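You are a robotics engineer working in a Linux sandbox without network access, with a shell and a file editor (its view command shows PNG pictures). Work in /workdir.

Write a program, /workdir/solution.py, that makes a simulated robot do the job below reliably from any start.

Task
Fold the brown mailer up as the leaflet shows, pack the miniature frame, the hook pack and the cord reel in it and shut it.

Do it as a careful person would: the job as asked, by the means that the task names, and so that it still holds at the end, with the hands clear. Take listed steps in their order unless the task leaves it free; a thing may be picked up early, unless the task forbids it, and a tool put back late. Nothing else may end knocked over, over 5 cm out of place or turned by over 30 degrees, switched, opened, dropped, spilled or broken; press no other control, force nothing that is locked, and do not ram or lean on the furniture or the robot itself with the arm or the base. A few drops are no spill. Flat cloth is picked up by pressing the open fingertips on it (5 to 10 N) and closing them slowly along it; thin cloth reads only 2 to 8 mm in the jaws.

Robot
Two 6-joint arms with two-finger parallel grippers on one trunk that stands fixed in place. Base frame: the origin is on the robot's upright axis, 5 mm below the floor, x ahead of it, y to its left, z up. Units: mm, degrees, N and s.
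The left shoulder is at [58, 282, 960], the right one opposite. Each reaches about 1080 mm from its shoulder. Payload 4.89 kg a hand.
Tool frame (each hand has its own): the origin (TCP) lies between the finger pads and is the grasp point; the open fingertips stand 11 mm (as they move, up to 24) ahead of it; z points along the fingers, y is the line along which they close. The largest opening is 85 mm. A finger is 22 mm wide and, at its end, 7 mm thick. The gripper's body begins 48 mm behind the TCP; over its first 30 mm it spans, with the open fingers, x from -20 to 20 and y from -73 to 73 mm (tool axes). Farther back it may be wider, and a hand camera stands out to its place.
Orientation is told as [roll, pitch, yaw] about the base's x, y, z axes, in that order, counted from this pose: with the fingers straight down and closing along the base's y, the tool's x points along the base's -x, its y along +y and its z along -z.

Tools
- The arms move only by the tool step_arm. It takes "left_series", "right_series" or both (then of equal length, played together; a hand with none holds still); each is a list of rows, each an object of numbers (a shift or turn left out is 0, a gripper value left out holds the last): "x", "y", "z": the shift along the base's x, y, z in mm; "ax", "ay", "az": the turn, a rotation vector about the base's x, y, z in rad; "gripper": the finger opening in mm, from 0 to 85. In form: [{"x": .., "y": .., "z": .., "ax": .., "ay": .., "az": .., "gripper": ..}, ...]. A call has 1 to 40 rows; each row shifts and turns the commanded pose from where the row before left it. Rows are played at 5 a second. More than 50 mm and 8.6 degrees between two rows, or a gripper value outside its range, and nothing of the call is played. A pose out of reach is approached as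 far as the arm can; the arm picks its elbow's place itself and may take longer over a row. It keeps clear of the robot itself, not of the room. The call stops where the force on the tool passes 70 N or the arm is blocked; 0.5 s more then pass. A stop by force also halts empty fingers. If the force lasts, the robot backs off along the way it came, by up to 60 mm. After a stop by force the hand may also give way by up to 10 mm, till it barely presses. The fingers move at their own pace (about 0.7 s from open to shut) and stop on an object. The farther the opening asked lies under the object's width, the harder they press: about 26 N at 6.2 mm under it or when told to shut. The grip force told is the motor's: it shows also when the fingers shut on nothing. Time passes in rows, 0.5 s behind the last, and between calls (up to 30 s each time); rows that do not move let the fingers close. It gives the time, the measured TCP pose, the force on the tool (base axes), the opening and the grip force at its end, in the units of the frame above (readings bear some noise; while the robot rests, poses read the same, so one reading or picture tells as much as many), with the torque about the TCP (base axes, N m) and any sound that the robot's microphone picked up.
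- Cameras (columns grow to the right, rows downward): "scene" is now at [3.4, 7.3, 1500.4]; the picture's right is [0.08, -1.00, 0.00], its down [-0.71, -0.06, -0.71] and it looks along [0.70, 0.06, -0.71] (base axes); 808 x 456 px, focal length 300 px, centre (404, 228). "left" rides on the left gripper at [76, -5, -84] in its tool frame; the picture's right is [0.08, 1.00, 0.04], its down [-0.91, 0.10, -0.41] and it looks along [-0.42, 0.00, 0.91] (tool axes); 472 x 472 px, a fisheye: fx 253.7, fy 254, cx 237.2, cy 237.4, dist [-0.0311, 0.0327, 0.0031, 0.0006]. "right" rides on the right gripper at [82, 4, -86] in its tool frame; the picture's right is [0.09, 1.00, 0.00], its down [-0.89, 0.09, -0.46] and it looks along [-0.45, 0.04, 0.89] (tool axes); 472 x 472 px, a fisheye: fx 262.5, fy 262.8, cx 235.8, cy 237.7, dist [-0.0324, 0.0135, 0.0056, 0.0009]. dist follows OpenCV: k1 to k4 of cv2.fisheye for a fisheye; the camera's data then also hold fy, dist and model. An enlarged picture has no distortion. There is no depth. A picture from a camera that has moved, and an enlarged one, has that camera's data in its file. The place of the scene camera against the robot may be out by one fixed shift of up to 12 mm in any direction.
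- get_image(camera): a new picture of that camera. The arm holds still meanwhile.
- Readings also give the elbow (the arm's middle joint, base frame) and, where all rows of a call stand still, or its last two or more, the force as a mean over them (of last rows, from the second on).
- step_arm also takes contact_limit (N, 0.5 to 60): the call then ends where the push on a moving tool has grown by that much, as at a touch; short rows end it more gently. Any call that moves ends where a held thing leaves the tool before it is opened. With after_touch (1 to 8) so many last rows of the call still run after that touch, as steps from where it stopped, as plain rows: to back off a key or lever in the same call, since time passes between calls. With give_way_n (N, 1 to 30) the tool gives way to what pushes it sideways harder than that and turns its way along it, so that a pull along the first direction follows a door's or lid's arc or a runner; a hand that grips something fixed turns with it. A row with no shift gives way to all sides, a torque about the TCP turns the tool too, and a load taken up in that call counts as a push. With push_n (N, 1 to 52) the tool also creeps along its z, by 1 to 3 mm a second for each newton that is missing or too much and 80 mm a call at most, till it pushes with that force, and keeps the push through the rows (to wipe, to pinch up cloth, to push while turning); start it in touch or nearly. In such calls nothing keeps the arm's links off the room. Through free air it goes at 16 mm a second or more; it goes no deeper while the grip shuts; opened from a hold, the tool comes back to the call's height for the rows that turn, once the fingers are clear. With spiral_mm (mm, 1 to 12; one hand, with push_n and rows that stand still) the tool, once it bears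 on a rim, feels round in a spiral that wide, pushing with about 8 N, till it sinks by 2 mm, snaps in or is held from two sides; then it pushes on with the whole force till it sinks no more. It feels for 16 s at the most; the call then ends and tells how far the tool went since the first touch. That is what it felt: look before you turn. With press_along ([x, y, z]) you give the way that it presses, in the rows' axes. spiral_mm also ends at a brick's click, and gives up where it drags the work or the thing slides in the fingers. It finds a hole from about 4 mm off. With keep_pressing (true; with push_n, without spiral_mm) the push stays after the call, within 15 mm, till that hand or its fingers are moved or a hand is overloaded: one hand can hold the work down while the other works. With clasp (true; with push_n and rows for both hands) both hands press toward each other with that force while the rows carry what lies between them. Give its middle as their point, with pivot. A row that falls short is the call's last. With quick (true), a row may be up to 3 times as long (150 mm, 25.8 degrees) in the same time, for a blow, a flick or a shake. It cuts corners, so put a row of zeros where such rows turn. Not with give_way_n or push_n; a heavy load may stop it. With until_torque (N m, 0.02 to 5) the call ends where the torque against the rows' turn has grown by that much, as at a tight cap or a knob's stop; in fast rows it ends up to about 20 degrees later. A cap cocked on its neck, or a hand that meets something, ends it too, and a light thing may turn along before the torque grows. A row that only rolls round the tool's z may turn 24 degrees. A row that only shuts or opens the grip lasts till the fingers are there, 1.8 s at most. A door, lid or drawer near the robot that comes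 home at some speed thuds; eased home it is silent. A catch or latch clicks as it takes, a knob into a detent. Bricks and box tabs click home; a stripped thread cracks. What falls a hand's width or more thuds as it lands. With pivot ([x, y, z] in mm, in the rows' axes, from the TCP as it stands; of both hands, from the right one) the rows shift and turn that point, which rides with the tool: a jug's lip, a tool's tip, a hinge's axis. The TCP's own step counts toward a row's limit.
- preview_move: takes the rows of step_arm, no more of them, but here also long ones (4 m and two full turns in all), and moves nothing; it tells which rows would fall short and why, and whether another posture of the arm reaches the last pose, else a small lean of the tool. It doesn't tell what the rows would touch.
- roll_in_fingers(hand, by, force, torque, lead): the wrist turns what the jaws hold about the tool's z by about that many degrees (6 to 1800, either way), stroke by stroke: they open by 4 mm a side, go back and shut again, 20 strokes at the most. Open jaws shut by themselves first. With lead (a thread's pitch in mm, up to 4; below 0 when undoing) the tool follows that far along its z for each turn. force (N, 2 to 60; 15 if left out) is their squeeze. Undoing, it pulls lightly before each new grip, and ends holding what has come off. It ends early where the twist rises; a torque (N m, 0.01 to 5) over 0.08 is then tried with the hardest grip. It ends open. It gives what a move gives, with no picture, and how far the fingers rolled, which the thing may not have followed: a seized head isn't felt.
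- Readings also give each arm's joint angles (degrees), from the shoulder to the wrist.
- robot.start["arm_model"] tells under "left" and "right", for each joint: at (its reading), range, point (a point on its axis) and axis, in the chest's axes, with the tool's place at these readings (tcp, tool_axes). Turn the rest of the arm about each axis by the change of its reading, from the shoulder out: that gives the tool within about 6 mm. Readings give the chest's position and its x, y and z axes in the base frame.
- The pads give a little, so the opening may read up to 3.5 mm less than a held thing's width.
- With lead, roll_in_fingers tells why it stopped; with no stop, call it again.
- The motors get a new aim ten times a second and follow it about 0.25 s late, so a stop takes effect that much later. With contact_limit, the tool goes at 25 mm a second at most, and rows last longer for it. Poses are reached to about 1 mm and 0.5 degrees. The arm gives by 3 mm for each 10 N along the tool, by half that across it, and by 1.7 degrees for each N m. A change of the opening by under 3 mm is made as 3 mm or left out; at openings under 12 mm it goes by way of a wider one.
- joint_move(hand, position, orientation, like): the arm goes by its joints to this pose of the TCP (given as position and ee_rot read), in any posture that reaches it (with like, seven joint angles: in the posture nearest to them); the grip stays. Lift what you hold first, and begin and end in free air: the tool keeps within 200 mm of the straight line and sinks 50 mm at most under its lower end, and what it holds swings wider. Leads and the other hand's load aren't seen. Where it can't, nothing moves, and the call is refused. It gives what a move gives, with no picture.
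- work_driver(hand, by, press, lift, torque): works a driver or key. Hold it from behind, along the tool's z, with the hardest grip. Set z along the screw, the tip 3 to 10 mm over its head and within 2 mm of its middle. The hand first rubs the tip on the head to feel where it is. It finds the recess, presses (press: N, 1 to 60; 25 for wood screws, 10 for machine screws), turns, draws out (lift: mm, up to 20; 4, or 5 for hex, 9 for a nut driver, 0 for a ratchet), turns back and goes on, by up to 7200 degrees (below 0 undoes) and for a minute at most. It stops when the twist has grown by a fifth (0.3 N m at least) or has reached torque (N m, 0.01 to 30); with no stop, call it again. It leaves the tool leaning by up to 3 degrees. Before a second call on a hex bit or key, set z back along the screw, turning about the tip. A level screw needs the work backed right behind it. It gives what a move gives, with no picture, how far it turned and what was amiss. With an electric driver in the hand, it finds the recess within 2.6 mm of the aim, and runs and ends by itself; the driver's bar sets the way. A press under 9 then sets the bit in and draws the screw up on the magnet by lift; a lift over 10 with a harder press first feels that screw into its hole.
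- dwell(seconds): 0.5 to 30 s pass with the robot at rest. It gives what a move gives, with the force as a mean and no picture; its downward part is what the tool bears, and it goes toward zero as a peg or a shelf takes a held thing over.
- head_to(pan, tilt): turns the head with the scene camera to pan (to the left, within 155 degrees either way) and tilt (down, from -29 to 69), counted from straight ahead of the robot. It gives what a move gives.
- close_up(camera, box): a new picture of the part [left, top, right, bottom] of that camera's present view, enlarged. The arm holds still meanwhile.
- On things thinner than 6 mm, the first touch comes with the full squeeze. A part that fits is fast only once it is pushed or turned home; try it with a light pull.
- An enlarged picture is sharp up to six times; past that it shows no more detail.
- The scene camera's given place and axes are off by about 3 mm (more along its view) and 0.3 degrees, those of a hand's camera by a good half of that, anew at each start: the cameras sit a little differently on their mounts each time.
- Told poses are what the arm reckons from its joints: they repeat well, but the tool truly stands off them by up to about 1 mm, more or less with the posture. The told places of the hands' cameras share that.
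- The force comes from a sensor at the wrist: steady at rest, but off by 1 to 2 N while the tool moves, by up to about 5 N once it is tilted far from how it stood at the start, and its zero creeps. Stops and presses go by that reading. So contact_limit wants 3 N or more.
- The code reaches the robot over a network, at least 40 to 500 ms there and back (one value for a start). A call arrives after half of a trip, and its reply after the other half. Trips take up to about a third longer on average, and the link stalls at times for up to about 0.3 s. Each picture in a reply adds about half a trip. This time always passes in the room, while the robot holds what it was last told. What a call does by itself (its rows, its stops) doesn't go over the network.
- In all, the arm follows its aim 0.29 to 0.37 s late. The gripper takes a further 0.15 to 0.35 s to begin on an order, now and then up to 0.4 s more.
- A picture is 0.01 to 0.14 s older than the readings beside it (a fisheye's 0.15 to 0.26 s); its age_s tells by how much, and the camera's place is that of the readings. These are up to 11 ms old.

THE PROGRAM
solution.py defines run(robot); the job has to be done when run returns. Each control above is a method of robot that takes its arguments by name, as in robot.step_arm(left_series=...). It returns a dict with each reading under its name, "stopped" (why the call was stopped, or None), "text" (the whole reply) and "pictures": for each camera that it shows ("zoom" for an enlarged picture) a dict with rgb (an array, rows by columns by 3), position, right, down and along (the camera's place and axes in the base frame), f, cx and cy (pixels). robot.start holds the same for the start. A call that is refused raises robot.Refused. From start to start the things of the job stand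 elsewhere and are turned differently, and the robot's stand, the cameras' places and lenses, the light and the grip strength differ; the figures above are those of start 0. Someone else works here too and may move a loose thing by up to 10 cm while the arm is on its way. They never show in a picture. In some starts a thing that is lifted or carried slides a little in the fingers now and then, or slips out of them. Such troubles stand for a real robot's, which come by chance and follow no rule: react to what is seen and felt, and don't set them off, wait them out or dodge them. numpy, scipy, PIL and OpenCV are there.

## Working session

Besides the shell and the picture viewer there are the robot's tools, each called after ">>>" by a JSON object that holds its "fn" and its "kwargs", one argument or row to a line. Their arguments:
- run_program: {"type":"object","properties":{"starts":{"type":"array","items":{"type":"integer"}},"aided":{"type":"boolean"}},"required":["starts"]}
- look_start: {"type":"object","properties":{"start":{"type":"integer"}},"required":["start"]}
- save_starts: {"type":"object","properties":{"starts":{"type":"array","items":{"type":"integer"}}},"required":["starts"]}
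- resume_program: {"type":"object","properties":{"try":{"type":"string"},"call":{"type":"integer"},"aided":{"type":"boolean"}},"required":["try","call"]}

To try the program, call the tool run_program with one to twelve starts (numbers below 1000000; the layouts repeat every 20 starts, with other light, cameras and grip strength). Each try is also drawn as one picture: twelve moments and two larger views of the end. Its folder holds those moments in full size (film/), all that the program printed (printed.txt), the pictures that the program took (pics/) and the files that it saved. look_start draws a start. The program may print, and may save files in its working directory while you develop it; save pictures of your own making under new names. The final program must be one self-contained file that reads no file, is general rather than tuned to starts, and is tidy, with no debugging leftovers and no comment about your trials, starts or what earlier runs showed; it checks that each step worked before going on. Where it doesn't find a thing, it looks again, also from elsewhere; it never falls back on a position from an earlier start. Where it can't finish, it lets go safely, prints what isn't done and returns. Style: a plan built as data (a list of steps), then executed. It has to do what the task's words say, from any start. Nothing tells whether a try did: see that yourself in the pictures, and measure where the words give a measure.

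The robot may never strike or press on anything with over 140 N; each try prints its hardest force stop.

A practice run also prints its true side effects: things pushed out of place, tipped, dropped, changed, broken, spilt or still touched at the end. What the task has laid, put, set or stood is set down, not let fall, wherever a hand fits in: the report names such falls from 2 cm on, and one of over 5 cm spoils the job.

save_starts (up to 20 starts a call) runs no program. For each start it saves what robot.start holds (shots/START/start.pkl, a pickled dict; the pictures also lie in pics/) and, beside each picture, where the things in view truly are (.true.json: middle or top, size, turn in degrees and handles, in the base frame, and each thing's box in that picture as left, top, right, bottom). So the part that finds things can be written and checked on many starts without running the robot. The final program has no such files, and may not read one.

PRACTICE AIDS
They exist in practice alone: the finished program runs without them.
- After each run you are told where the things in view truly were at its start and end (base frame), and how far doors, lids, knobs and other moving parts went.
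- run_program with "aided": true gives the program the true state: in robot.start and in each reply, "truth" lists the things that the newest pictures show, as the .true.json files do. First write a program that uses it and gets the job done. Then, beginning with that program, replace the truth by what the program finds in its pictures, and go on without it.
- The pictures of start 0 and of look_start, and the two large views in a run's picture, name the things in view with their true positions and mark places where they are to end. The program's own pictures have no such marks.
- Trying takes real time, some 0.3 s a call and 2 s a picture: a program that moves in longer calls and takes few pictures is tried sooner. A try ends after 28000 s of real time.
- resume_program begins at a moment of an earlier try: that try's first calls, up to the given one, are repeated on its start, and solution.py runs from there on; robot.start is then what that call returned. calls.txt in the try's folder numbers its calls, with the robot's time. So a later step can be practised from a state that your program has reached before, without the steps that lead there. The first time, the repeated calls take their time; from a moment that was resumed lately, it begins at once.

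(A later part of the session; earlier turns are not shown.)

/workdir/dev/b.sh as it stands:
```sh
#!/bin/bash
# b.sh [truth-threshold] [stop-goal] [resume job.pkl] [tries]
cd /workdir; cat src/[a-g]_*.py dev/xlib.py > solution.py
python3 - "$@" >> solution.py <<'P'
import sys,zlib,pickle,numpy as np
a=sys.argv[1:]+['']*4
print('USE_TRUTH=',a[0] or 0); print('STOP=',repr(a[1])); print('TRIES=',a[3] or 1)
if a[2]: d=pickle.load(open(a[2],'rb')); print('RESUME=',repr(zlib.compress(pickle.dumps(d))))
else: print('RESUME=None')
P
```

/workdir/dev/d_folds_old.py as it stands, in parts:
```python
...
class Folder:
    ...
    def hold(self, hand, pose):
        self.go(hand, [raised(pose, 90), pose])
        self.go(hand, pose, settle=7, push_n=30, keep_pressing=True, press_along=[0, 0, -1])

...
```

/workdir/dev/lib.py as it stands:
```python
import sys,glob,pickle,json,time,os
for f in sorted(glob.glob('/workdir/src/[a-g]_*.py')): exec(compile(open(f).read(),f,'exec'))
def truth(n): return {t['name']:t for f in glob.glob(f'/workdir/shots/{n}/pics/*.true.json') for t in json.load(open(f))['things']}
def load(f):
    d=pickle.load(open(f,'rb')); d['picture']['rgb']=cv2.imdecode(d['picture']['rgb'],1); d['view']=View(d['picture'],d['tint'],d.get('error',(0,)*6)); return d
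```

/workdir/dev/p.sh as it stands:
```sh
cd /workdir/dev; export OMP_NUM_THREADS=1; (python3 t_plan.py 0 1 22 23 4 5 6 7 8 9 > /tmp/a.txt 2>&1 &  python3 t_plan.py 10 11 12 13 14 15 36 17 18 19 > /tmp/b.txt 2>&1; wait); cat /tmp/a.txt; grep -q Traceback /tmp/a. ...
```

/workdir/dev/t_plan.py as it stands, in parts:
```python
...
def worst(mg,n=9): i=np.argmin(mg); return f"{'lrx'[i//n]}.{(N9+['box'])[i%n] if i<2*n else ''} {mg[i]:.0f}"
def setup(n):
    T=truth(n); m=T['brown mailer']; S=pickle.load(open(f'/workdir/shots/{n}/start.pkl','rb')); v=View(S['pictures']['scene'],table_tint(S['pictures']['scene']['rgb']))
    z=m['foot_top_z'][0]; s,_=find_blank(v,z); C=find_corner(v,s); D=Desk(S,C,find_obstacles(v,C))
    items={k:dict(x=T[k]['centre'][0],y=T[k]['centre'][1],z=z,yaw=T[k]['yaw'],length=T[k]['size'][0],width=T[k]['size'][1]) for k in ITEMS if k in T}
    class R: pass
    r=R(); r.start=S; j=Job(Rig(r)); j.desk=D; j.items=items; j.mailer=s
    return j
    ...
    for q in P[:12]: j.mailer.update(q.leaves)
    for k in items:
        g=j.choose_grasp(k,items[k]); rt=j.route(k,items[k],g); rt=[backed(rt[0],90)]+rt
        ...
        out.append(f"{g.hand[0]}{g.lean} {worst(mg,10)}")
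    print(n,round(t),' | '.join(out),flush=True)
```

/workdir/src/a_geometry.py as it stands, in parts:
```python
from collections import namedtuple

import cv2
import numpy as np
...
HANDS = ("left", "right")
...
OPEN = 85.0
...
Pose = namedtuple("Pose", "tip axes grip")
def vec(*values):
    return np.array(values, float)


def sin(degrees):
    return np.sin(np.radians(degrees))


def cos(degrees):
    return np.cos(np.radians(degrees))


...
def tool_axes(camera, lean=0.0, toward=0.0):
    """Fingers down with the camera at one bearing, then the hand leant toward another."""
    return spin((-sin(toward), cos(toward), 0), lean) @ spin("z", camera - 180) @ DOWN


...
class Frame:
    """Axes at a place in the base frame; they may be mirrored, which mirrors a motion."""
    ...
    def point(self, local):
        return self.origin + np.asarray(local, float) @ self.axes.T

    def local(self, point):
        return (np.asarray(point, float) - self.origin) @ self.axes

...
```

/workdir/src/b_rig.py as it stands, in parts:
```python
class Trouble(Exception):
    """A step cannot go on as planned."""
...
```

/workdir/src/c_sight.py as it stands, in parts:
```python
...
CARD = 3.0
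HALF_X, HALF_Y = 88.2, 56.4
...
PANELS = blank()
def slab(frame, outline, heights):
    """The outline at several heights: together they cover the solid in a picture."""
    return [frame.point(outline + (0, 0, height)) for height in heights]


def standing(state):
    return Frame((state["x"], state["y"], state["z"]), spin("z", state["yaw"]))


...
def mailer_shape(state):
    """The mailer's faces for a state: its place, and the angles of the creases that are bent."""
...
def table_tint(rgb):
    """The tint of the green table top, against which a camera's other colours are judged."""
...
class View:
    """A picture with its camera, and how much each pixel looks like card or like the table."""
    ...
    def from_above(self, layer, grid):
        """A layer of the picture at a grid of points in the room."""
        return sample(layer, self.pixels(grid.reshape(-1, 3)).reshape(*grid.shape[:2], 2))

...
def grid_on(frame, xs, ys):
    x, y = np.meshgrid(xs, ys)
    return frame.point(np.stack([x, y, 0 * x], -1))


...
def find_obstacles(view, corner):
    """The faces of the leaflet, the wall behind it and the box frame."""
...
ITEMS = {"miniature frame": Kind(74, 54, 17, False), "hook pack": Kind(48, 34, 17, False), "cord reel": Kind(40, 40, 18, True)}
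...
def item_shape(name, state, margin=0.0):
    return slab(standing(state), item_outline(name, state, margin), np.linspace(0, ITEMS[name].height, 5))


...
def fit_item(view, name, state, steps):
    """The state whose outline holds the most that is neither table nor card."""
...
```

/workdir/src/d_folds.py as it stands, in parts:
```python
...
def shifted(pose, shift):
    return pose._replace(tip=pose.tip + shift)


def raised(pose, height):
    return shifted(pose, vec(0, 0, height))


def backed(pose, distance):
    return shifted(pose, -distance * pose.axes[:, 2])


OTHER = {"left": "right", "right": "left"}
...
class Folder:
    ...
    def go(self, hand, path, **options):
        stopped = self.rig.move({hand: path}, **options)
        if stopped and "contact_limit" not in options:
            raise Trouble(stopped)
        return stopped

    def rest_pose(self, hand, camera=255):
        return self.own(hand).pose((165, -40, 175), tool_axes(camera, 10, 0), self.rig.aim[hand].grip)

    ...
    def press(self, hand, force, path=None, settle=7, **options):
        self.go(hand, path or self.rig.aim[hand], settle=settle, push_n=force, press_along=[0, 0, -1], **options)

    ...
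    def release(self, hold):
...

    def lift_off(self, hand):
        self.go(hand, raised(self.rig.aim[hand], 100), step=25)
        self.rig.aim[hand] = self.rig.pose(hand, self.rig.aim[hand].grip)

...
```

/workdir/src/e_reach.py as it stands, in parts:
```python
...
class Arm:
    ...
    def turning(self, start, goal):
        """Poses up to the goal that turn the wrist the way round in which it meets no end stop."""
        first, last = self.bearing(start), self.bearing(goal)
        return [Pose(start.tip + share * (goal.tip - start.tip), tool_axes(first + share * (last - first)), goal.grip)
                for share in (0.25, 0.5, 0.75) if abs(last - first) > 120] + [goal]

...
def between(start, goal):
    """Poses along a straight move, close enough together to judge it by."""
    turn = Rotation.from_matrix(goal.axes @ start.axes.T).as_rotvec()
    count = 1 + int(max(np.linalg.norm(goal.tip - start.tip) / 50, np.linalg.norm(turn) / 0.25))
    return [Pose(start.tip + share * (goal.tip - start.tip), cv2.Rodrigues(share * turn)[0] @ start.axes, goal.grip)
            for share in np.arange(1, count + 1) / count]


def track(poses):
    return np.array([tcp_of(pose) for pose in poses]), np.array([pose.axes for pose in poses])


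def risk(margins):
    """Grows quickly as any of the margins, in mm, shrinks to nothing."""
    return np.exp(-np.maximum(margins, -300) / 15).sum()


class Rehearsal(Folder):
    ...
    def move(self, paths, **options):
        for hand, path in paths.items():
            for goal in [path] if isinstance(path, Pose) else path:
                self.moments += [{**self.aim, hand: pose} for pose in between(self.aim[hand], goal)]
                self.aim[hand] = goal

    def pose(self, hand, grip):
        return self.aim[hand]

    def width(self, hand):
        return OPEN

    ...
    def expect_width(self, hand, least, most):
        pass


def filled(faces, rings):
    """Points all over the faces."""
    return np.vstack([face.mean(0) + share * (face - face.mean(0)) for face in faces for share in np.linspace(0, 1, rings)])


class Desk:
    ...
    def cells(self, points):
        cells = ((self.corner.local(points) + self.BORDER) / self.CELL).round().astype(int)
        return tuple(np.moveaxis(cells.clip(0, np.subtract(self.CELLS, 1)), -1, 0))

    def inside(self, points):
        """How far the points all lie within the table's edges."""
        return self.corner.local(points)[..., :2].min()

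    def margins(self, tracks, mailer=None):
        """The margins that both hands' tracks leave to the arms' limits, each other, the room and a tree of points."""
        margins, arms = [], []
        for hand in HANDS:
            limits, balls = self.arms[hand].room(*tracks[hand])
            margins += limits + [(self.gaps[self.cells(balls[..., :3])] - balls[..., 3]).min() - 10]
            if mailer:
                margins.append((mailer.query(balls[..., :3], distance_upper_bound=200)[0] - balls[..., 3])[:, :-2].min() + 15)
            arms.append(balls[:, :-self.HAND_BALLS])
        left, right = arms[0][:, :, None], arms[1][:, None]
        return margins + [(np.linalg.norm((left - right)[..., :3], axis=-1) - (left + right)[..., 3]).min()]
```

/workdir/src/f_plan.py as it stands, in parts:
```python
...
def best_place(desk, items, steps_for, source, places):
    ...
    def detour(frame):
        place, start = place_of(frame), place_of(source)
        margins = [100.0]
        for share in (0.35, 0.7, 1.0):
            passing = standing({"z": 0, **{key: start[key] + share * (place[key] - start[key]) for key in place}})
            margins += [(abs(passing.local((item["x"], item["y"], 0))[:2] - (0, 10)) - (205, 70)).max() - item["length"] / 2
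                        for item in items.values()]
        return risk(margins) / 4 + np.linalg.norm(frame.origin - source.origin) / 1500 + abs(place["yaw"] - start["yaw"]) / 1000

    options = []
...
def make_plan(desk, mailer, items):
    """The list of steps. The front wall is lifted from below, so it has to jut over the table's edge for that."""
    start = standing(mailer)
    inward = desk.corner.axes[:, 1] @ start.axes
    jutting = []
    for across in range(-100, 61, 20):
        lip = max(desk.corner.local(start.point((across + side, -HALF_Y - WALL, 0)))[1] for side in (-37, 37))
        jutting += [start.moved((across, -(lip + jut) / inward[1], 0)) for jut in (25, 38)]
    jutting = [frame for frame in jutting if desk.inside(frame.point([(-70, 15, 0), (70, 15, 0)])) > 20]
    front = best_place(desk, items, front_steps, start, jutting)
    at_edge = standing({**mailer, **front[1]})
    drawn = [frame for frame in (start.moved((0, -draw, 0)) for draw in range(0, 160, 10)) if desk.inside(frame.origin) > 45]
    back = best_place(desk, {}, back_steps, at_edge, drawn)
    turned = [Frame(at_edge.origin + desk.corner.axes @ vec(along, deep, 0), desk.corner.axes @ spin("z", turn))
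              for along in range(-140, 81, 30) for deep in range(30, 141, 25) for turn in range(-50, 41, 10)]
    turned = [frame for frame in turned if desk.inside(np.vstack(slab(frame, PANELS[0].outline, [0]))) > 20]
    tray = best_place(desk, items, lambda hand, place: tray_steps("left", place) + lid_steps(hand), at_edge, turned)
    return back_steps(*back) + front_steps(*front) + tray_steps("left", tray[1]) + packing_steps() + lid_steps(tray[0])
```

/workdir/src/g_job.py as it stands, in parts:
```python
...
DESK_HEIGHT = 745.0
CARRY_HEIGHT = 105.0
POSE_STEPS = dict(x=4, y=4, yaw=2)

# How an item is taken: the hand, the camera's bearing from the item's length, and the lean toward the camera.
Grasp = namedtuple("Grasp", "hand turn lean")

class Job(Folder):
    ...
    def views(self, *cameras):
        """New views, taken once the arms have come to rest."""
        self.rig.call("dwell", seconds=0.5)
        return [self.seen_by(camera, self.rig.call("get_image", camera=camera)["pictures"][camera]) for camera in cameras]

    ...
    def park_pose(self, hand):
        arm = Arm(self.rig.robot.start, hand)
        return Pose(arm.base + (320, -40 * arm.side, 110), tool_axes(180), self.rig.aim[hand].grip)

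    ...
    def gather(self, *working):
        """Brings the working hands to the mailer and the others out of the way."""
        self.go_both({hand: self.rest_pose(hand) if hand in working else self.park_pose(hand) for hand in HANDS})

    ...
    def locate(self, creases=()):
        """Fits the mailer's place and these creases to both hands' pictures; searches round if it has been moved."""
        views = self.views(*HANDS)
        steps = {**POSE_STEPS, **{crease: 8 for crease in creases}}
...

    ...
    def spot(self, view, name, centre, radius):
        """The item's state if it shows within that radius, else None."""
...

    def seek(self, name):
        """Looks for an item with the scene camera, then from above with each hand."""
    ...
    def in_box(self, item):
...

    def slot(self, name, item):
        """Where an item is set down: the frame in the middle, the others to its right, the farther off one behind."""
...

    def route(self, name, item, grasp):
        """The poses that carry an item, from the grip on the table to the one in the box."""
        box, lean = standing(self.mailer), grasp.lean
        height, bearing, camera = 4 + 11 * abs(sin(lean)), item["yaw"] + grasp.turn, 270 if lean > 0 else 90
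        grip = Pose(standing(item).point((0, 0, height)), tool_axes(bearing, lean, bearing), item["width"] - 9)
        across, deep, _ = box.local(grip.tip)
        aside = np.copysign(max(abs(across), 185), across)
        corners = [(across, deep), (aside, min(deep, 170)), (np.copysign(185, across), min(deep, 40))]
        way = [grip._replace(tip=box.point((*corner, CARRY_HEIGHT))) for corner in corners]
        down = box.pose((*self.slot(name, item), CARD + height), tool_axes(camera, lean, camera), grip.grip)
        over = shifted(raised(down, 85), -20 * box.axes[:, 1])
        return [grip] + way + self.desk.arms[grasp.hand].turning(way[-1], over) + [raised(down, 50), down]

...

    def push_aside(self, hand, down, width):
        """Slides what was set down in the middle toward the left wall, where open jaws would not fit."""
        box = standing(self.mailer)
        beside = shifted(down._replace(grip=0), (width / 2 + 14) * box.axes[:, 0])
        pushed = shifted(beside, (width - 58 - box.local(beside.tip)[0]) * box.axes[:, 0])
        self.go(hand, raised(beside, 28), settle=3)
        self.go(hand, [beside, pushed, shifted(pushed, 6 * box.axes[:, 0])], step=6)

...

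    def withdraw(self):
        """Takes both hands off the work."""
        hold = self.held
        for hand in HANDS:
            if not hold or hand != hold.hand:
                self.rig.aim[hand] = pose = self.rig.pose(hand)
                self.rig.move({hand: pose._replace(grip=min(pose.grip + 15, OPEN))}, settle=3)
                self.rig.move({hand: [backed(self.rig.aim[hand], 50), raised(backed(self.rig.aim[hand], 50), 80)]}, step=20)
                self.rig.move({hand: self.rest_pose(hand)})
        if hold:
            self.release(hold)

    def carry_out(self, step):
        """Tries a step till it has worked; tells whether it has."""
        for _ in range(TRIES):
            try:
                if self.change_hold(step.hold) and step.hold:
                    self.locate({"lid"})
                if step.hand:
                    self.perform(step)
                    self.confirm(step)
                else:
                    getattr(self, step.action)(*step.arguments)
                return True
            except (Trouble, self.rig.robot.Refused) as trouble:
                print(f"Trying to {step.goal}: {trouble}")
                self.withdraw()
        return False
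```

```bash
cd /workdir && python3 - <<'E'
p='src/g_job.py'; s=open(p).read()
a=s.index("    def route("); b=s.index("    def push_aside")
s=s[:a]+'''    def way_round(self, pose):
        """Poses low over the table that lead from an item round the open lid to the side of the box."""
        box = standing(self.mailer)
        across, deep, _ = box.local(pose.tip)
        corners = [(across, deep), (np.copysign(max(abs(across), LANE), across), min(deep, 190)), (np.copysign(LANE, across), min(deep, 40))]
        return [pose._replace(tip=box.point((*corner, CARRY_HEIGHT))) for corner in corners]

    def route(self, name, item, grasp):
        """The poses that carry an item, from the grip on the table to the one in the box."""
        box, lean = standing(self.mailer), grasp.lean
        height, bearing, camera = 4 + 11 * abs(sin(lean)), item["yaw"] + grasp.turn, 270 if lean > 0 else 90
        grip = Pose(standing(item).point((0, 0, height)), tool_axes(bearing, lean, bearing), item["width"] - 9)
        way = self.way_round(grip)
        side = np.sign(box.local(way[-1].tip)[0])
        across, deep = self.slot(name, item)
        beside, *rest = (box.pose(vec(0, 0, height) + tip, tool_axes(camera, lean, camera), grip.grip) for tip in
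                         ((165 * side, -8, 40), (140 * side, -8, 68), (across, -8, 68), (across, deep, 48), (across, deep, CARD)))
        return [grip] + way + self.desk.arms[grasp.hand].turning(way[-1], beside) + rest

    def danger(self, hand, poses, mailer):
        """The risk of one hand's move through the poses, near a tree of the mailer's points."""
        tracks = {hand: track([pose for leg in zip(poses, poses[1:]) for pose in between(*leg)]),
                  OTHER[hand]: track([self.park_pose(OTHER[hand])])}
        return risk(self.desk.margins(tracks, mailer))

    def surroundings(self, name):
        """Trees of the mailer's points, and of those together with the other items'."""
        mailer = filled(mailer_shape(self.mailer), 3)
        others = [face for other, state in self.items.items() if other != name for face in item_shape(other, state)]
        return cKDTree(mailer), cKDTree(np.vstack([mailer, *others]))

    def choose_grasp(self, name, item):
        """The least risk that a route into the box runs, and its grasp."""
        mailer, others = self.surroundings(name)

        def cost(grasp):
            route = self.route(name, item, grasp)
            fingers = np.array([route[0].tip + side * (item["width"] / 2 + 12) * route[0].axes[:, 1] for side in (-1, 1)])
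            near = min(others.query(fingers)[0].min(), self.desk.gap(fingers).min()) - 10
            wall = self.slot(name, item)[1] + HALF_Y - (11 + 47 * abs(sin(grasp.lean))) / cos(grasp.lean)
            overhang = max(0, 20 - self.desk.inside([pose.tip for pose in route]))
            return (self.danger(grasp.hand, [route[2], backed(route[0], LOOK_BACK)] + route, mailer)
                    + risk([8 * wall, 3 * near]) + abs(grasp.lean) / 200 + overhang / 200)
        grasps = [Grasp(hand, turn, lean) for hand in HANDS for turn in range(0, 360, 30 if ITEMS[name].round else 180)
                  for lean in (8, 19, 30, -8, -19, -30)]
        return min((cost(grasp), grasp) for grasp in grasps)

    def choose_draw(self, name, item):
        """The least risk of sliding an item toward a fingertip's arm and taking it there; the hand and its two poses."""
        mailer, others = self.surroundings(name)
        top, options = standing(item).point((0, 0, ITEMS[name].height + 8)), []
        for toward in range(90, 271, 20):
            shift = DRAW * vec(cos(toward), sin(toward), 0)
            trail = top + np.outer((0.4, 0.7, 1), shift)
            free = min(others.query(trail)[0].min(), self.desk.gap(trail).min(), self.desk.inside(trail)) - item["width"] / 2
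            if free < 5:
                continue
            after, _ = self.choose_grasp(name, {**item, "x": trail[-1, 0], "y": trail[-1, 1]})
            for hand, turn, lean in product(HANDS, range(90, 271, 45), (20, 35, 50)):
                first = Pose(top, tool_axes(toward + turn, lean, toward), 0.0)
                last = shifted(first, shift)
                poses = [*self.way_round(first)[:0:-1], backed(first, LOOK_BACK), first, last, *self.way_round(last)]
                options.append((self.danger(hand, poses, mailer) + after / 2 + lean / 500, hand, first, last))
        return min(options, key=lambda option: option[0], default=(np.inf, None, None, None))

    def approach(self, name, hand, pose):
        """Brings a hand near its pose at an item, and from there finds the item's exact place."""
        known = self.items.pop(name)
        self.gather(hand)
        self.locate({"lid"})
        _, corner, beside = self.way_round(pose._replace(grip=OPEN))
        way = self.desk.arms[hand].turning(self.rest_pose(hand), raised(beside, 60))
        self.go(hand, way + [corner, backed(pose._replace(grip=OPEN), LOOK_BACK)])
        view, = self.views(hand)
        item = self.spot(view, name, pose.tip, 130)
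        if not item:
            raise Trouble(f"the {name} is not where it was seen")
        item["yaw"] = known["yaw"] + (item["yaw"] - known["yaw"] + 90) % 180 - 90
        sizes = dict(width=2) if ITEMS[name].round else dict(yaw=4, length=2, width=2)
        self.items[name] = item = fit_item(view, name, item, dict(x=2, y=2, **sizes))
        shift = standing(item).origin - standing(known).origin
        if np.linalg.norm(shift) > 25 or abs(item["yaw"] - known["yaw"]) > 20:
            raise Trouble(f"the {name} has been moved")
        return shift

    def come_back(self, hand):
        way = self.way_round(self.rig.aim[hand])
        self.go(hand, way[1:-1] + [raised(way[-1], 60)] + self.desk.arms[hand].turning(raised(way[-1], 60), self.rest_pose(hand)))

    def draw_nearer(self, name, hand, first, last):
        shift = self.approach(name, hand, first)
        self.go(hand, [raised(shifted(first, shift), height) for height in (30, 30, 30, 6)], step=25)
        self.press(hand, 4)
        self.press(hand, 4, shifted(self.rig.aim[hand], last.tip - first.tip), settle=2, step=7)
        self.lift_off(hand, 35)
        self.items[name].update(zip("xy", last.tip + shift))
        self.come_back(hand)

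    def within_grasp(self, name):
        """A safe grasp for an item; one that lies too far off or too close to something is first drawn nearer."""
        for _ in range(3):
            cost, grasp = self.choose_grasp(name, self.items[name])
            if cost < 0.9:
                return grasp
            draw_cost, *draw = self.choose_draw(name, self.items[name])
            if cost < min(draw_cost, 3):
                return grasp
            if draw_cost > cost:
                break
            self.draw_nearer(name, *draw)
        raise Trouble(f"the {name} cannot be reached without knocking something")

    def pack(self, name):
        if name not in self.items:
            self.items[name] = self.seek(name)
        if self.in_box(self.items[name]):
            return
        grasp = self.within_grasp(name)
        hand = grasp.hand
        self.approach(name, hand, self.route(name, self.items[name], grasp)[0])
        item = self.items.pop(name)
        grip = self.route(name, item, grasp)[0]
        wide = grip._replace(grip=min(item["width"] + 18, OPEN))
        self.go(hand, backed(wide, 32))
        if self.go(hand, wide, contact_limit=8):
            raise Trouble(f"the fingers met something on their way round the {name}")
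        self.go(hand, grip, settle=3)
        self.expect_width(hand, item["width"] - 7, item["width"] + 5)
        item["width"] = self.rig.width(hand) + 1
        *way, down = (pose._replace(grip=grip.grip) for pose in self.route(name, item, grasp)[1:])
        self.go(hand, way[:-1], step=25)
        self.expect_width(hand, item["width"] - 4, item["width"] + 4)
        self.set_down(hand, way[-1], down)
        self.go(hand, raised(self.rig.aim[hand], 26), step=10)
        if name == "miniature frame":
            self.push_aside(hand, down, item["width"])
        self.go(hand, [raised(self.rig.aim[hand], 40), backed(down._replace(grip=self.rig.aim[hand].grip), 120)])
        self.go(hand, self.rig.aim[hand]._replace(grip=OPEN), settle=3)
        packed = self.spot(*self.views(hand), name, standing(self.mailer).origin, 60)
        self.go(hand, self.desk.arms[hand].turning(self.rig.aim[hand], self.rest_pose(hand)))
        if not (packed and self.in_box(packed)):
            raise Trouble(f"the {name} is not seen in the box")

    def set_down(self, hand, inside, down):
        """Lowers what is held till it bears on the floor, going round a wall that it meets, and lets go."""
        if self.go(hand, [inside, raised(down, 24)], step=10, contact_limit=6):
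            down = down._replace(tip=standing(self.mailer).point(standing(self.mailer).local(down.tip) * (1, 0, 1)))
            self.go(hand, [raised(self.rig.aim[hand], 10), raised(down, 68)])
        self.go(hand, raised(down, -1), step=2, contact_limit=4)
        self.go(hand, self.rig.aim[hand]._replace(grip=self.rig.width(hand) + 7), settle=3)

'''+s[b:]
s=s.replace("CARRY_HEIGHT = 105.0\n","CARRY_HEIGHT, LANE, LOOK_BACK, DRAW = 42.0, 185.0, 90.0, 75.0\n")
s=s.replace('''                self.rig.move({hand: self.rest_pose(hand)})
''','''                if standing(self.mailer).local(pose.tip)[1] > 150 and not hold:
                    self.come_back(hand)
                self.rig.move({hand: self.rest_pose(hand)})
''')
open(p,'w').write(s)
p='src/d_folds.py'; s=open(p).read()
s=s.replace('''    def lift_off(self, hand):
        self.go(hand, raised(self.rig.aim[hand], 100), step=25)''','''    def lift_off(self, hand, height=100):
        self.go(hand, raised(self.rig.aim[hand], height), step=25)''')
open(p,'w').write(s)
p='src/e_reach.py'; s=open(p).read()
s=s.replace('''    def inside(self''','''    def gap(self, points):
        return self.gaps[self.cells(points)]

    def inside(self''').replace("(self.gaps[self.cells(balls[..., :3])] -","(self.gap(balls[..., :3]) -")
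open(p,'w').write(s)
p='src/a_geometry.py'; s=open(p).read()
s=s.replace("from collections import namedtuple\n","from collections import namedtuple\nfrom itertools import product\n")
open(p,'w').write(s)
p='src/f_plan.py'; s=open(p).read()
s=s.replace("desk.inside(np.vstack(slab(frame, PANELS[0].outline, [0]))) > 20]","desk.inside(frame.point(np.vstack([PANELS[0].outline, (-170, 0, 0), (170, 0, 0)]))) > 20]")
open(p,'w').write(s)
p='dev/t_plan.py'; s=open(p).read()
a=s.index("    for k in items:"); b=s.index("    print(n,round(t)")
s=s[:a]+'''    for k in list(items):
        c,g=j.choose_grasp(k,items[k]); o=f"{g.hand[0]}{g.lean} {c:.1f}"
        for _ in range(2):
          if c>.9:
            t0=time.time(); d,h,f,l=j.choose_draw(k,items[k]); o+=f" >{d:.1f} ({time.time()-t0:.0f}s)"
            if d>c: break
            items[k].update(zip('xy',l.tip)); c,g=j.choose_grasp(k,items[k]); o+=f" {g.hand[0]}{g.lean} {c:.1f}"
        if c>.7:
            rt=j.route(k,items[k],g); rt=[rt[2],backed(rt[0],90)]+rt
            o+=' '+worst(D.margins({g.hand:track([p for l in zip(rt,rt[1:]) for p in between(*l)]),OTHER[g.hand]:track([j.park_pose(OTHER[g.hand])])},cKDTree(filled(mailer_shape(j.mailer),3))),10)
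        out.append(o); items.pop(k)
'''+s[b:]
s=s.replace("' | '.join(out)","' | '.join(out[int(os.environ.get('K',0)):])")
open(p,'w').write(s)
E
K=3 bash dev/p.sh
```

```text
0 4 l [191 127] -30 r.far 37 | l8 0.1 | l-19 10.7 >1.0 (1s) r8 1.4 >0.5 (1s) r8 0.3 | l-19 0.7
1 1 l [231 124] -30 r.far 11 | l8 0.1 | r8 0.4 | r19 0.3
22 0 l [173 143] -30 l.s1 34 | l8 0.3 | r30 39.4 >5.2 (1s) r30 3.2 >1.9 (1s) r30 1.1 r.obst 3 | r8 0.1
23 3 r [161 134] -40 r.obst 14 | l30 0.7 l.obst 17 | l-19 16.9 >1.7 (1s) r-19 1.0 >0.7 (1s) l-19 0.8 l.box 7 | r19 2.1 >1.5 (3s) r19 1.0 >0.3 (5s) r8 0.1
4 4 l [266  98] -10 r.obst 33 | l8 0.1 | l30 3.9 >7.7 (1s) l.box -11 | r19 4.8 >5.8 (4s) r.obst -20
5 4 l [198 109] -10 r.far -10 | l8 0.1 | l8 0.1 | r30 1.7 >0.9 (5s) r19 0.3
6 1 l [187 113] -20 l.s1 28 | l19 0.1 | r8 0.3 | r8 0.1
7 3 r [260 153] -50 r.obst 16 | r8 0.1 | r-8 2.0 >1.1 (1s) r19 1.1 >1.1 (1s) r.box 3 | r8 0.3
8 4 r [216 100] -10 x. 22 | r8 0.1 | r8 0.1 | r19 0.2
9 5 r [249 131] -40 x. 51 | l8 0.1 | r8 0.3 | r19 1.0 >0.8 (3s) r8 0.5
10 3 l [194 111] 10 r.obst 32 | l8 0.3 | r8 0.3 | r-8 0.5
11 2 l [148 166] -50 r.far 15 | l8 1.0 >0.3 (1s) l8 0.2 | l8 0.3 | l8 0.6
12 3 l [196 126] -30 r.obst 37 | l8 0.1 | l30 3.3 >5.2 (1s) l.box -11 | r19 11.6 >5.1 (3s) r19 2.1 >1.1 (4s) r8 0.6
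13 3 l [208 109] 10 r.obst 27 | l8 0.6 | r8 0.4 | r8 0.1
14 1 l [195  99] -10 x. 34 | l8 0.2 | r30 2.3 >1.4 (1s) r8 0.7 | r8 0.3
15 5 r [244 125] -30 r.far 23 | l8 0.1 | r8 0.1 | r19 0.2
36 3 r [193 148] -10 r.s1 30 | l8 0.3 | r19 0.6 | l8 0.1
17 3 l [255 123] -30 x. 51 | l8 0.1 | r8 1.3 >0.3 (1s) r8 0.3 | r8 0.2
18 1 r [182 162] -20 r.obst 37 | l19 0.2 | r8 0.3 | r8 0.1
19 3 r [194 121] -20 x. 35 | l8 0.1 | r8 0.2 | r19 0.2
```

```bash
cd /workdir && python3 - <<'E'
p='src/f_plan.py'; s=open(p).read()
s=s.replace("desk.inside(frame.point(np.vstack([PANELS[0].outline, (-170, 0, 0), (170, 0, 0)]))) > 20]","desk.inside(frame.point(PANELS[0].outline)) > 20]")
s=s.replace('''        return risk(margins) / 4 + np.linalg.norm(frame.origin - source.origin) / 1500 + abs(place["yaw"] - start["yaw"]) / 1000
''','''        cramped = max(0, 210 - desk.corner.local(frame.origin)[0])
        return (risk(margins) / 4 + cramped / 400 + np.linalg.norm(frame.origin - source.origin) / 1500
                + abs(place["yaw"] - start["yaw"]) / 1000)
''')
open(p,'w').write(s)
E
cd dev; cat > t_top.py <<'E'
from t_plan import *
tiles=[]
for n in map(int,sys.argv[1:]):
    j=setup(n); S=j.rig.robot.start; v=View(S['pictures']['scene'],table_tint(S['pictures']['scene']['rgb'])); z=j.mailer['z']
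    P=make_plan(j.desk,j.mailer,j.items); j.mailer.update(P[3].hold.place)
    for q in P[:12]: j.mailer.update(q.leaves)
    F=Frame((1150,400,z),np.array([[0,-1,0],[-1,0,0],[0,0,1.]])); k=1.8
    im=v.from_above(v.rgb[:,:,::-1].copy(),grid_on(F,np.arange(0,800,k),np.arange(0,800,k))).astype('u1')
    for f in find_obstacles(v,j.desk.corner)[:-1]: cv2.polylines(im,[np.int32(F.local(f)[:,:2]/k)],1,(0,0,255),1)
    for f in mailer_shape(j.mailer): cv2.polylines(im,[np.int32(F.local(f)[:,:2]/k)],1,(255,255,0),1)
    for nm,it in j.items.items(): cv2.polylines(im,[np.int32(F.local(item_shape(nm,it)[0])[:,:2]/k)],1,(0,255,255),1)
    tiles.append(im)
cv2.imwrite('m.png',np.hstack(tiles))
E
python3 t_top.py 4 12 22
```

```text
(no output)
```

View /workdir/dev/m.png

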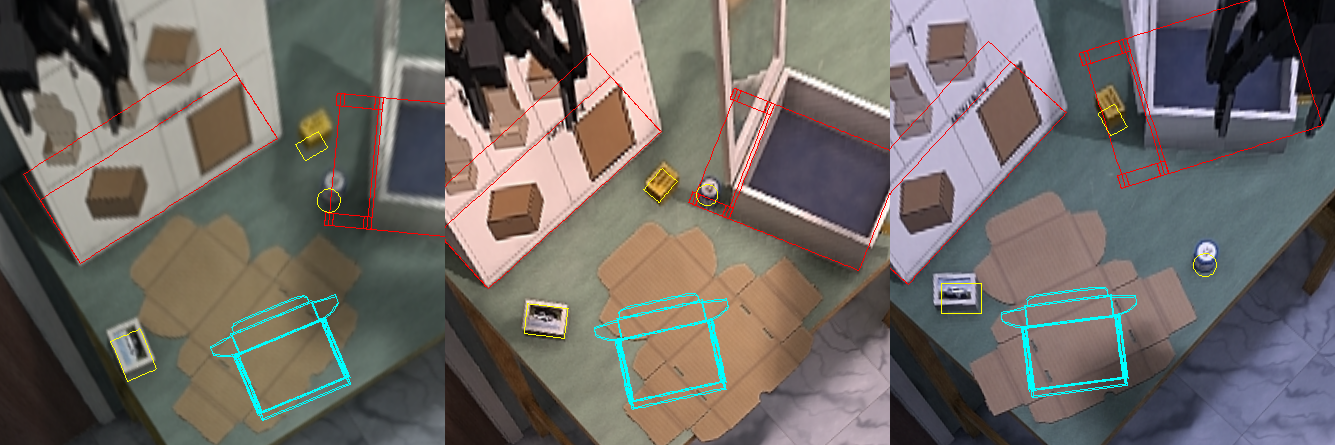

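```bash
cd /workdir && python3 - <<'E'
p='src/g_job.py'; s=open(p).read()
s=s.replace('''    def way_round(self, pose):''','''    def way_out(self, hand, pose):
        """Poses that lead an empty hand back along its fingers and, higher than the lid, to its rest."""
        clear, above = backed(pose, 150), raised(self.rest_pose(hand), 70)._replace(grip=pose.grip)
        high = raised(clear, above.tip[2] - clear.tip[2])
        return [clear, high] + self.desk.arms[hand].turning(high, above) + [raised(above, -70)]

    def way_round(self, pose):''')
s=s.replace("[route[2], backed(route[0], LOOK_BACK)] + route, mailer)","self.way_out(grasp.hand, route[0])[::-1] + route, mailer)")
s=s.replace("poses = [*self.way_round(first)[:0:-1], backed(first, LOOK_BACK), first, last, *self.way_round(last)]","poses = self.way_out(hand, first)[::-1] + [first, last] + self.way_out(hand, last)")
s=s.replace('''        _, corner, beside = self.way_round(pose._replace(grip=OPEN))
        way = self.desk.arms[hand].turning(self.rest_pose(hand), raised(beside, 60))
        self.go(hand, way + [corner, backed(pose._replace(grip=OPEN), LOOK_BACK)])
''','''        pose = pose._replace(grip=OPEN)
        self.go(hand, self.way_out(hand, pose)[::-1] + [backed(pose, LOOK_BACK)])
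''')
a=s.index("    def come_back"); b=s.index("    def draw_nearer"); s=s[:a]+s[b:]
s=s.replace("        self.lift_off(hand, 35)\n","        self.lift_off(hand, 20)\n").replace('''last.tip + shift))
        self.come_back(hand)''','''last.tip + shift))
        self.go(hand, self.way_out(hand, last))''')
a=s.index("    def withdraw"); b=s.index("    def carry_out")
s=s[:a]+'''    def withdraw(self):
        """Takes both hands off the work, the holding one last; an item still held is set down first."""
        for hand in sorted(HANDS, key=lambda hand: bool(self.held) and hand == self.held.hand):
            self.rig.aim[hand] = pose = self.rig.pose(hand)
            if self.held and hand == self.held.hand:
                self.release(self.held)
            elif min(np.linalg.norm(pose.tip - idle.tip) for idle in (self.rest_pose(hand), self.park_pose(hand))) > 40:
                if not self.held and pose.grip > 20 and self.rig.state[hand + "_finger_force"] > 8:
                    self.rig.move({hand: raised(pose, self.mailer["z"] + 3 - pose.tip[2])}, step=4, contact_limit=5)
                self.rig.move({hand: self.rig.aim[hand]._replace(grip=min(pose.grip + 14, OPEN))}, settle=3)
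                self.go(hand, self.way_out(hand, backed(self.rig.aim[hand], -90)), step=25)

'''+s[b:]
open(p,'w').write(s)
p='dev/t_plan.py'; s=open(p).read()
s=s.replace("rt=[rt[2],backed(rt[0],90)]+rt","rt=j.way_out(g.hand,rt[0])[::-1]+rt")
open(p,'w').write(s)
E
K=3 bash dev/p.sh
```

```text
0 5 l [191 127] -30 r.far 37 | l8 0.1 | l30 19.0 >1.5 (1s) l-19 1.5 >0.3 (2s) r8 0.4 | l-19 0.7
1 3 l [200 136] -50 l.far 32 | l8 0.1 | r8 0.5 | r19 0.4
22 3 l [156 143] -40 x. 51 | l8 0.3 | r30 39.4 >4.3 (1s) r30 4.1 >0.6 (2s) l8 0.7 l.obst 10 | r8 0.1
23 5 l [131 134] -30 l.far 43 | l30 0.9 l.obst 17 | r19 12.8 >1.2 (2s) r19 1.9 >0.7 (2s) l-19 1.0 l.box 6 | r19 2.3 >0.9 (4s) r19 0.7 r.box 13
4 5 l [266  98] -10 r.obst 33 | l8 0.1 | l30 3.9 >2.1 (1s) l30 3.6 >1.9 (1s) l30 3.6 l.box -11 | r19 4.8 >2.6 (4s) r19 4.8 >2.5 (7s) r19 4.8 r.obst -20
5 6 l [138 109] -20 r.far 16 | l8 0.4 | l8 0.4 | r30 0.7
6 6 r [287 113] -20 x. 36 | l8 0.1 | r19 0.4 | r8 0.4
7 4 r [260 128] -50 r.obst 27 | l8 0.1 | l-19 2.1 >0.7 (1s) l8 1.0 >0.6 (2s) r19 0.9 r.box 3 | r8 0.5
8 5 r [186 100] -10 x. 27 | l8 0.2 | r8 0.1 | r19 0.2
9 6 r [249 131] -40 x. 51 | l8 0.1 | r8 0.3 | r19 1.0 >0.7 (4s) r8 0.4
10 4 l [194 111] 10 r.obst 32 | l8 0.3 | r8 0.3 | r-8 0.5
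11 3 l [208 141] -50 r.far 25 | l8 1.1 >0.4 (2s) r8 0.4 | l8 0.1 | l8 0.7
12 5 l [196 126] -30 r.obst 37 | l8 0.1 | l30 3.3 >0.4 (1s) l19 0.4 | r19 11.6 >3.0 (4s) r19 3.1 >0.3 (6s) l8 0.3
13 5 l [178 109] 0 l.far 26 | l8 1.3 >0.8 (2s) l8 0.8 l.box 7 | r8 0.4 | r8 0.1
14 4 l [198  99] -10 x. 33 | l8 0.2 | r30 2.5 >1.1 (1s) r8 0.7 | r8 0.3
15 5 r [244 125] -30 r.far 23 | l8 0.1 | r8 0.1 | r19 0.2
36 5 r [133 123] -10 r.bench 39 | l8 1.8 >0.9 (2s) r-19 1.7 >0.1 (2s) r8 0.1 | r8 0.5 | r8 0.1
17 4 r [255 123] -40 x. 51 | l8 0.1 | r19 1.4 >0.3 (1s) r19 0.3 | r8 0.2
18 2 r [152 137] -30 x. 51 | l8 0.3 | r8 0.3 | r8 0.1
19 4 r [194 121] -20 x. 35 | l8 0.1 | r8 0.2 | r19 0.2
```

```bash
cd /workdir && python3 - <<'E'
p='src/g_job.py'; s=open(p).read()
a=s.index("    def way_round"); b=s.index("    def danger")
s=s[:a]+'''    def route(self, name, item, grasp):
        """The poses that carry an item from the grip on the table to the one in the box."""
        box, lean, side = standing(self.mailer), grasp.lean, grasp.lane
        height, bearing, camera = 4 + 11 * abs(sin(lean)), item["yaw"] + grasp.turn, 270 if lean > 0 else 90
        grip = Pose(standing(item).point((0, 0, height)), tool_axes(bearing, lean, bearing), item["width"] - 9)
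        (x, y, _), (across, deep) = box.local(grip.tip), self.slot(name, item)
        if side:
            away = [(x, y, 40), (side * max(side * x, 175), min(y, 190), 40), (side * 185, min(y, 40), 40)]
            home = [(side * 165, -8, 40), (side * 140, -8, 68)]
        else:
            away = [(x, y, 40), box.local(backed(grip, 150).tip), (*box.local(backed(grip, 150).tip)[:2], 245)]
            home = [(across, -25, 245)]
        away = [grip._replace(tip=box.point(vec(0, 0, height) + tip)) for tip in away]
        home = [box.pose(vec(0, 0, height) + tip, tool_axes(camera, lean, camera), grip.grip)
                for tip in home + [(across, -8, 68), (across, deep, 48), (across, deep, CARD)]]
        return [grip] + away + self.desk.arms[grasp.hand].turning(away[-1], home[0]) + home[1:]

'''+s[b:]
s=s.replace('''# How an item is taken: the hand, the camera's bearing from the item's length, and the lean toward the camera.
Grasp = namedtuple("Grasp", "hand turn lean")''','''# How an item is taken: the hand, the camera's bearing from the item's length, the lean toward the camera,
# and the lane: low past the open lid's left (-1) or right (1), or over it (0).
Grasp = namedtuple("Grasp", "hand turn lean lane")''')
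s=s.replace("CARRY_HEIGHT, LANE, LOOK_BACK, DRAW = 42.0, 185.0, 90.0, 75.0","LOOK_BACK, DRAW = 90.0, 75.0")
s=s.replace('''abs(grasp.lean) / 200 + overhang / 200)
        grasps = [Grasp(hand, turn, lean) for hand in HANDS for turn in range(0, 360, 30 if ITEMS[name].round else 180)
                  for lean in (8, 19, 30, -8, -19, -30)]
        return min((cost(grasp), grasp) for grasp in grasps)
''','''abs(grasp.lean) / 200 + overhang / 200 + (0 if grasp.lane else 1))
        x, y, _ = standing(self.mailer).local(standing(item).origin)
        choices = product(HANDS, range(0, 360, 45 if ITEMS[name].round else 180), (8, 19, 30, -8, -19, -30),
                          (-1, 0, 1) if y > 170 else (0, np.sign(x)))
        return min((cost(Grasp(*choice)), Grasp(*choice)) for choice in choices)
''')
open(p,'w').write(s)
p='dev/t_plan.py'; s=open(p).read()
s=s.replace("{g.hand[0]}{g.lean} ","{g.hand[0]}{g.lean}{'ORL'[int(g.lane)]} ")
open(p,'w').write(s)
E
K=4 bash dev/p.sh | grep '>'
```

```text
0 5 l8L 0.1 | l30L 16.1 >0.7 (2s) l-30L 0.8 l.obst 14 | l8L 0.6
22 2 l8L 0.3 | r30R 39.4 >3.2 (3s) l8L 5.3 >0.5 (3s) l8L 0.6 | r8R 0.1
23 4 l30L 0.9 l.obst 17 | r-19L 5.8 >1.1 (3s) r-19L 1.7 >0.7 (3s) l-19L 1.0 l.box 8 | r19L 1.4 >0.9 (8s) r19R 0.4
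4 5 l8L 0.1 | l30L 1.6 >0.7 (2s) l19L 0.9 l.obst 6 | l19L 1.0 >0.4 (8s) l19L 0.3
5 5 l8L 0.4 | l8L 0.4 | r30R 1.7 >0.5 (11s) r19R 0.2
7 4 l8L 0.1 | l-19L 2.1 >0.5 (2s) r8R 0.6 | r8L 0.4
9 5 l8L 0.1 | r8R 0.2 | r19L 1.3 >0.7 (7s) r8L 0.4
11 4 l8R 1.1 >0.3 (3s) l8R 0.4 | l8L 0.1 | l19L 0.5
12 5 l8L 0.1 | l19L 0.4 | l19L 4.2 >1.7 (7s) l19L 0.6
13 4 l8L 1.2 >0.8 (2s) l8L 0.8 l.box 7 | r8R 0.4 | r8R 0.1
17 4 l8L 0.1 | r19R 1.4 >0.3 (2s) r8R 0.3 | r8R 0.2
```

```bash
cd /workdir && dev/b.sh 3 "" "" 2 && python3 -c "import solution" && python3 -m pyflakes solution.py 2>/dev/null | head
```

```text
(no output)
```

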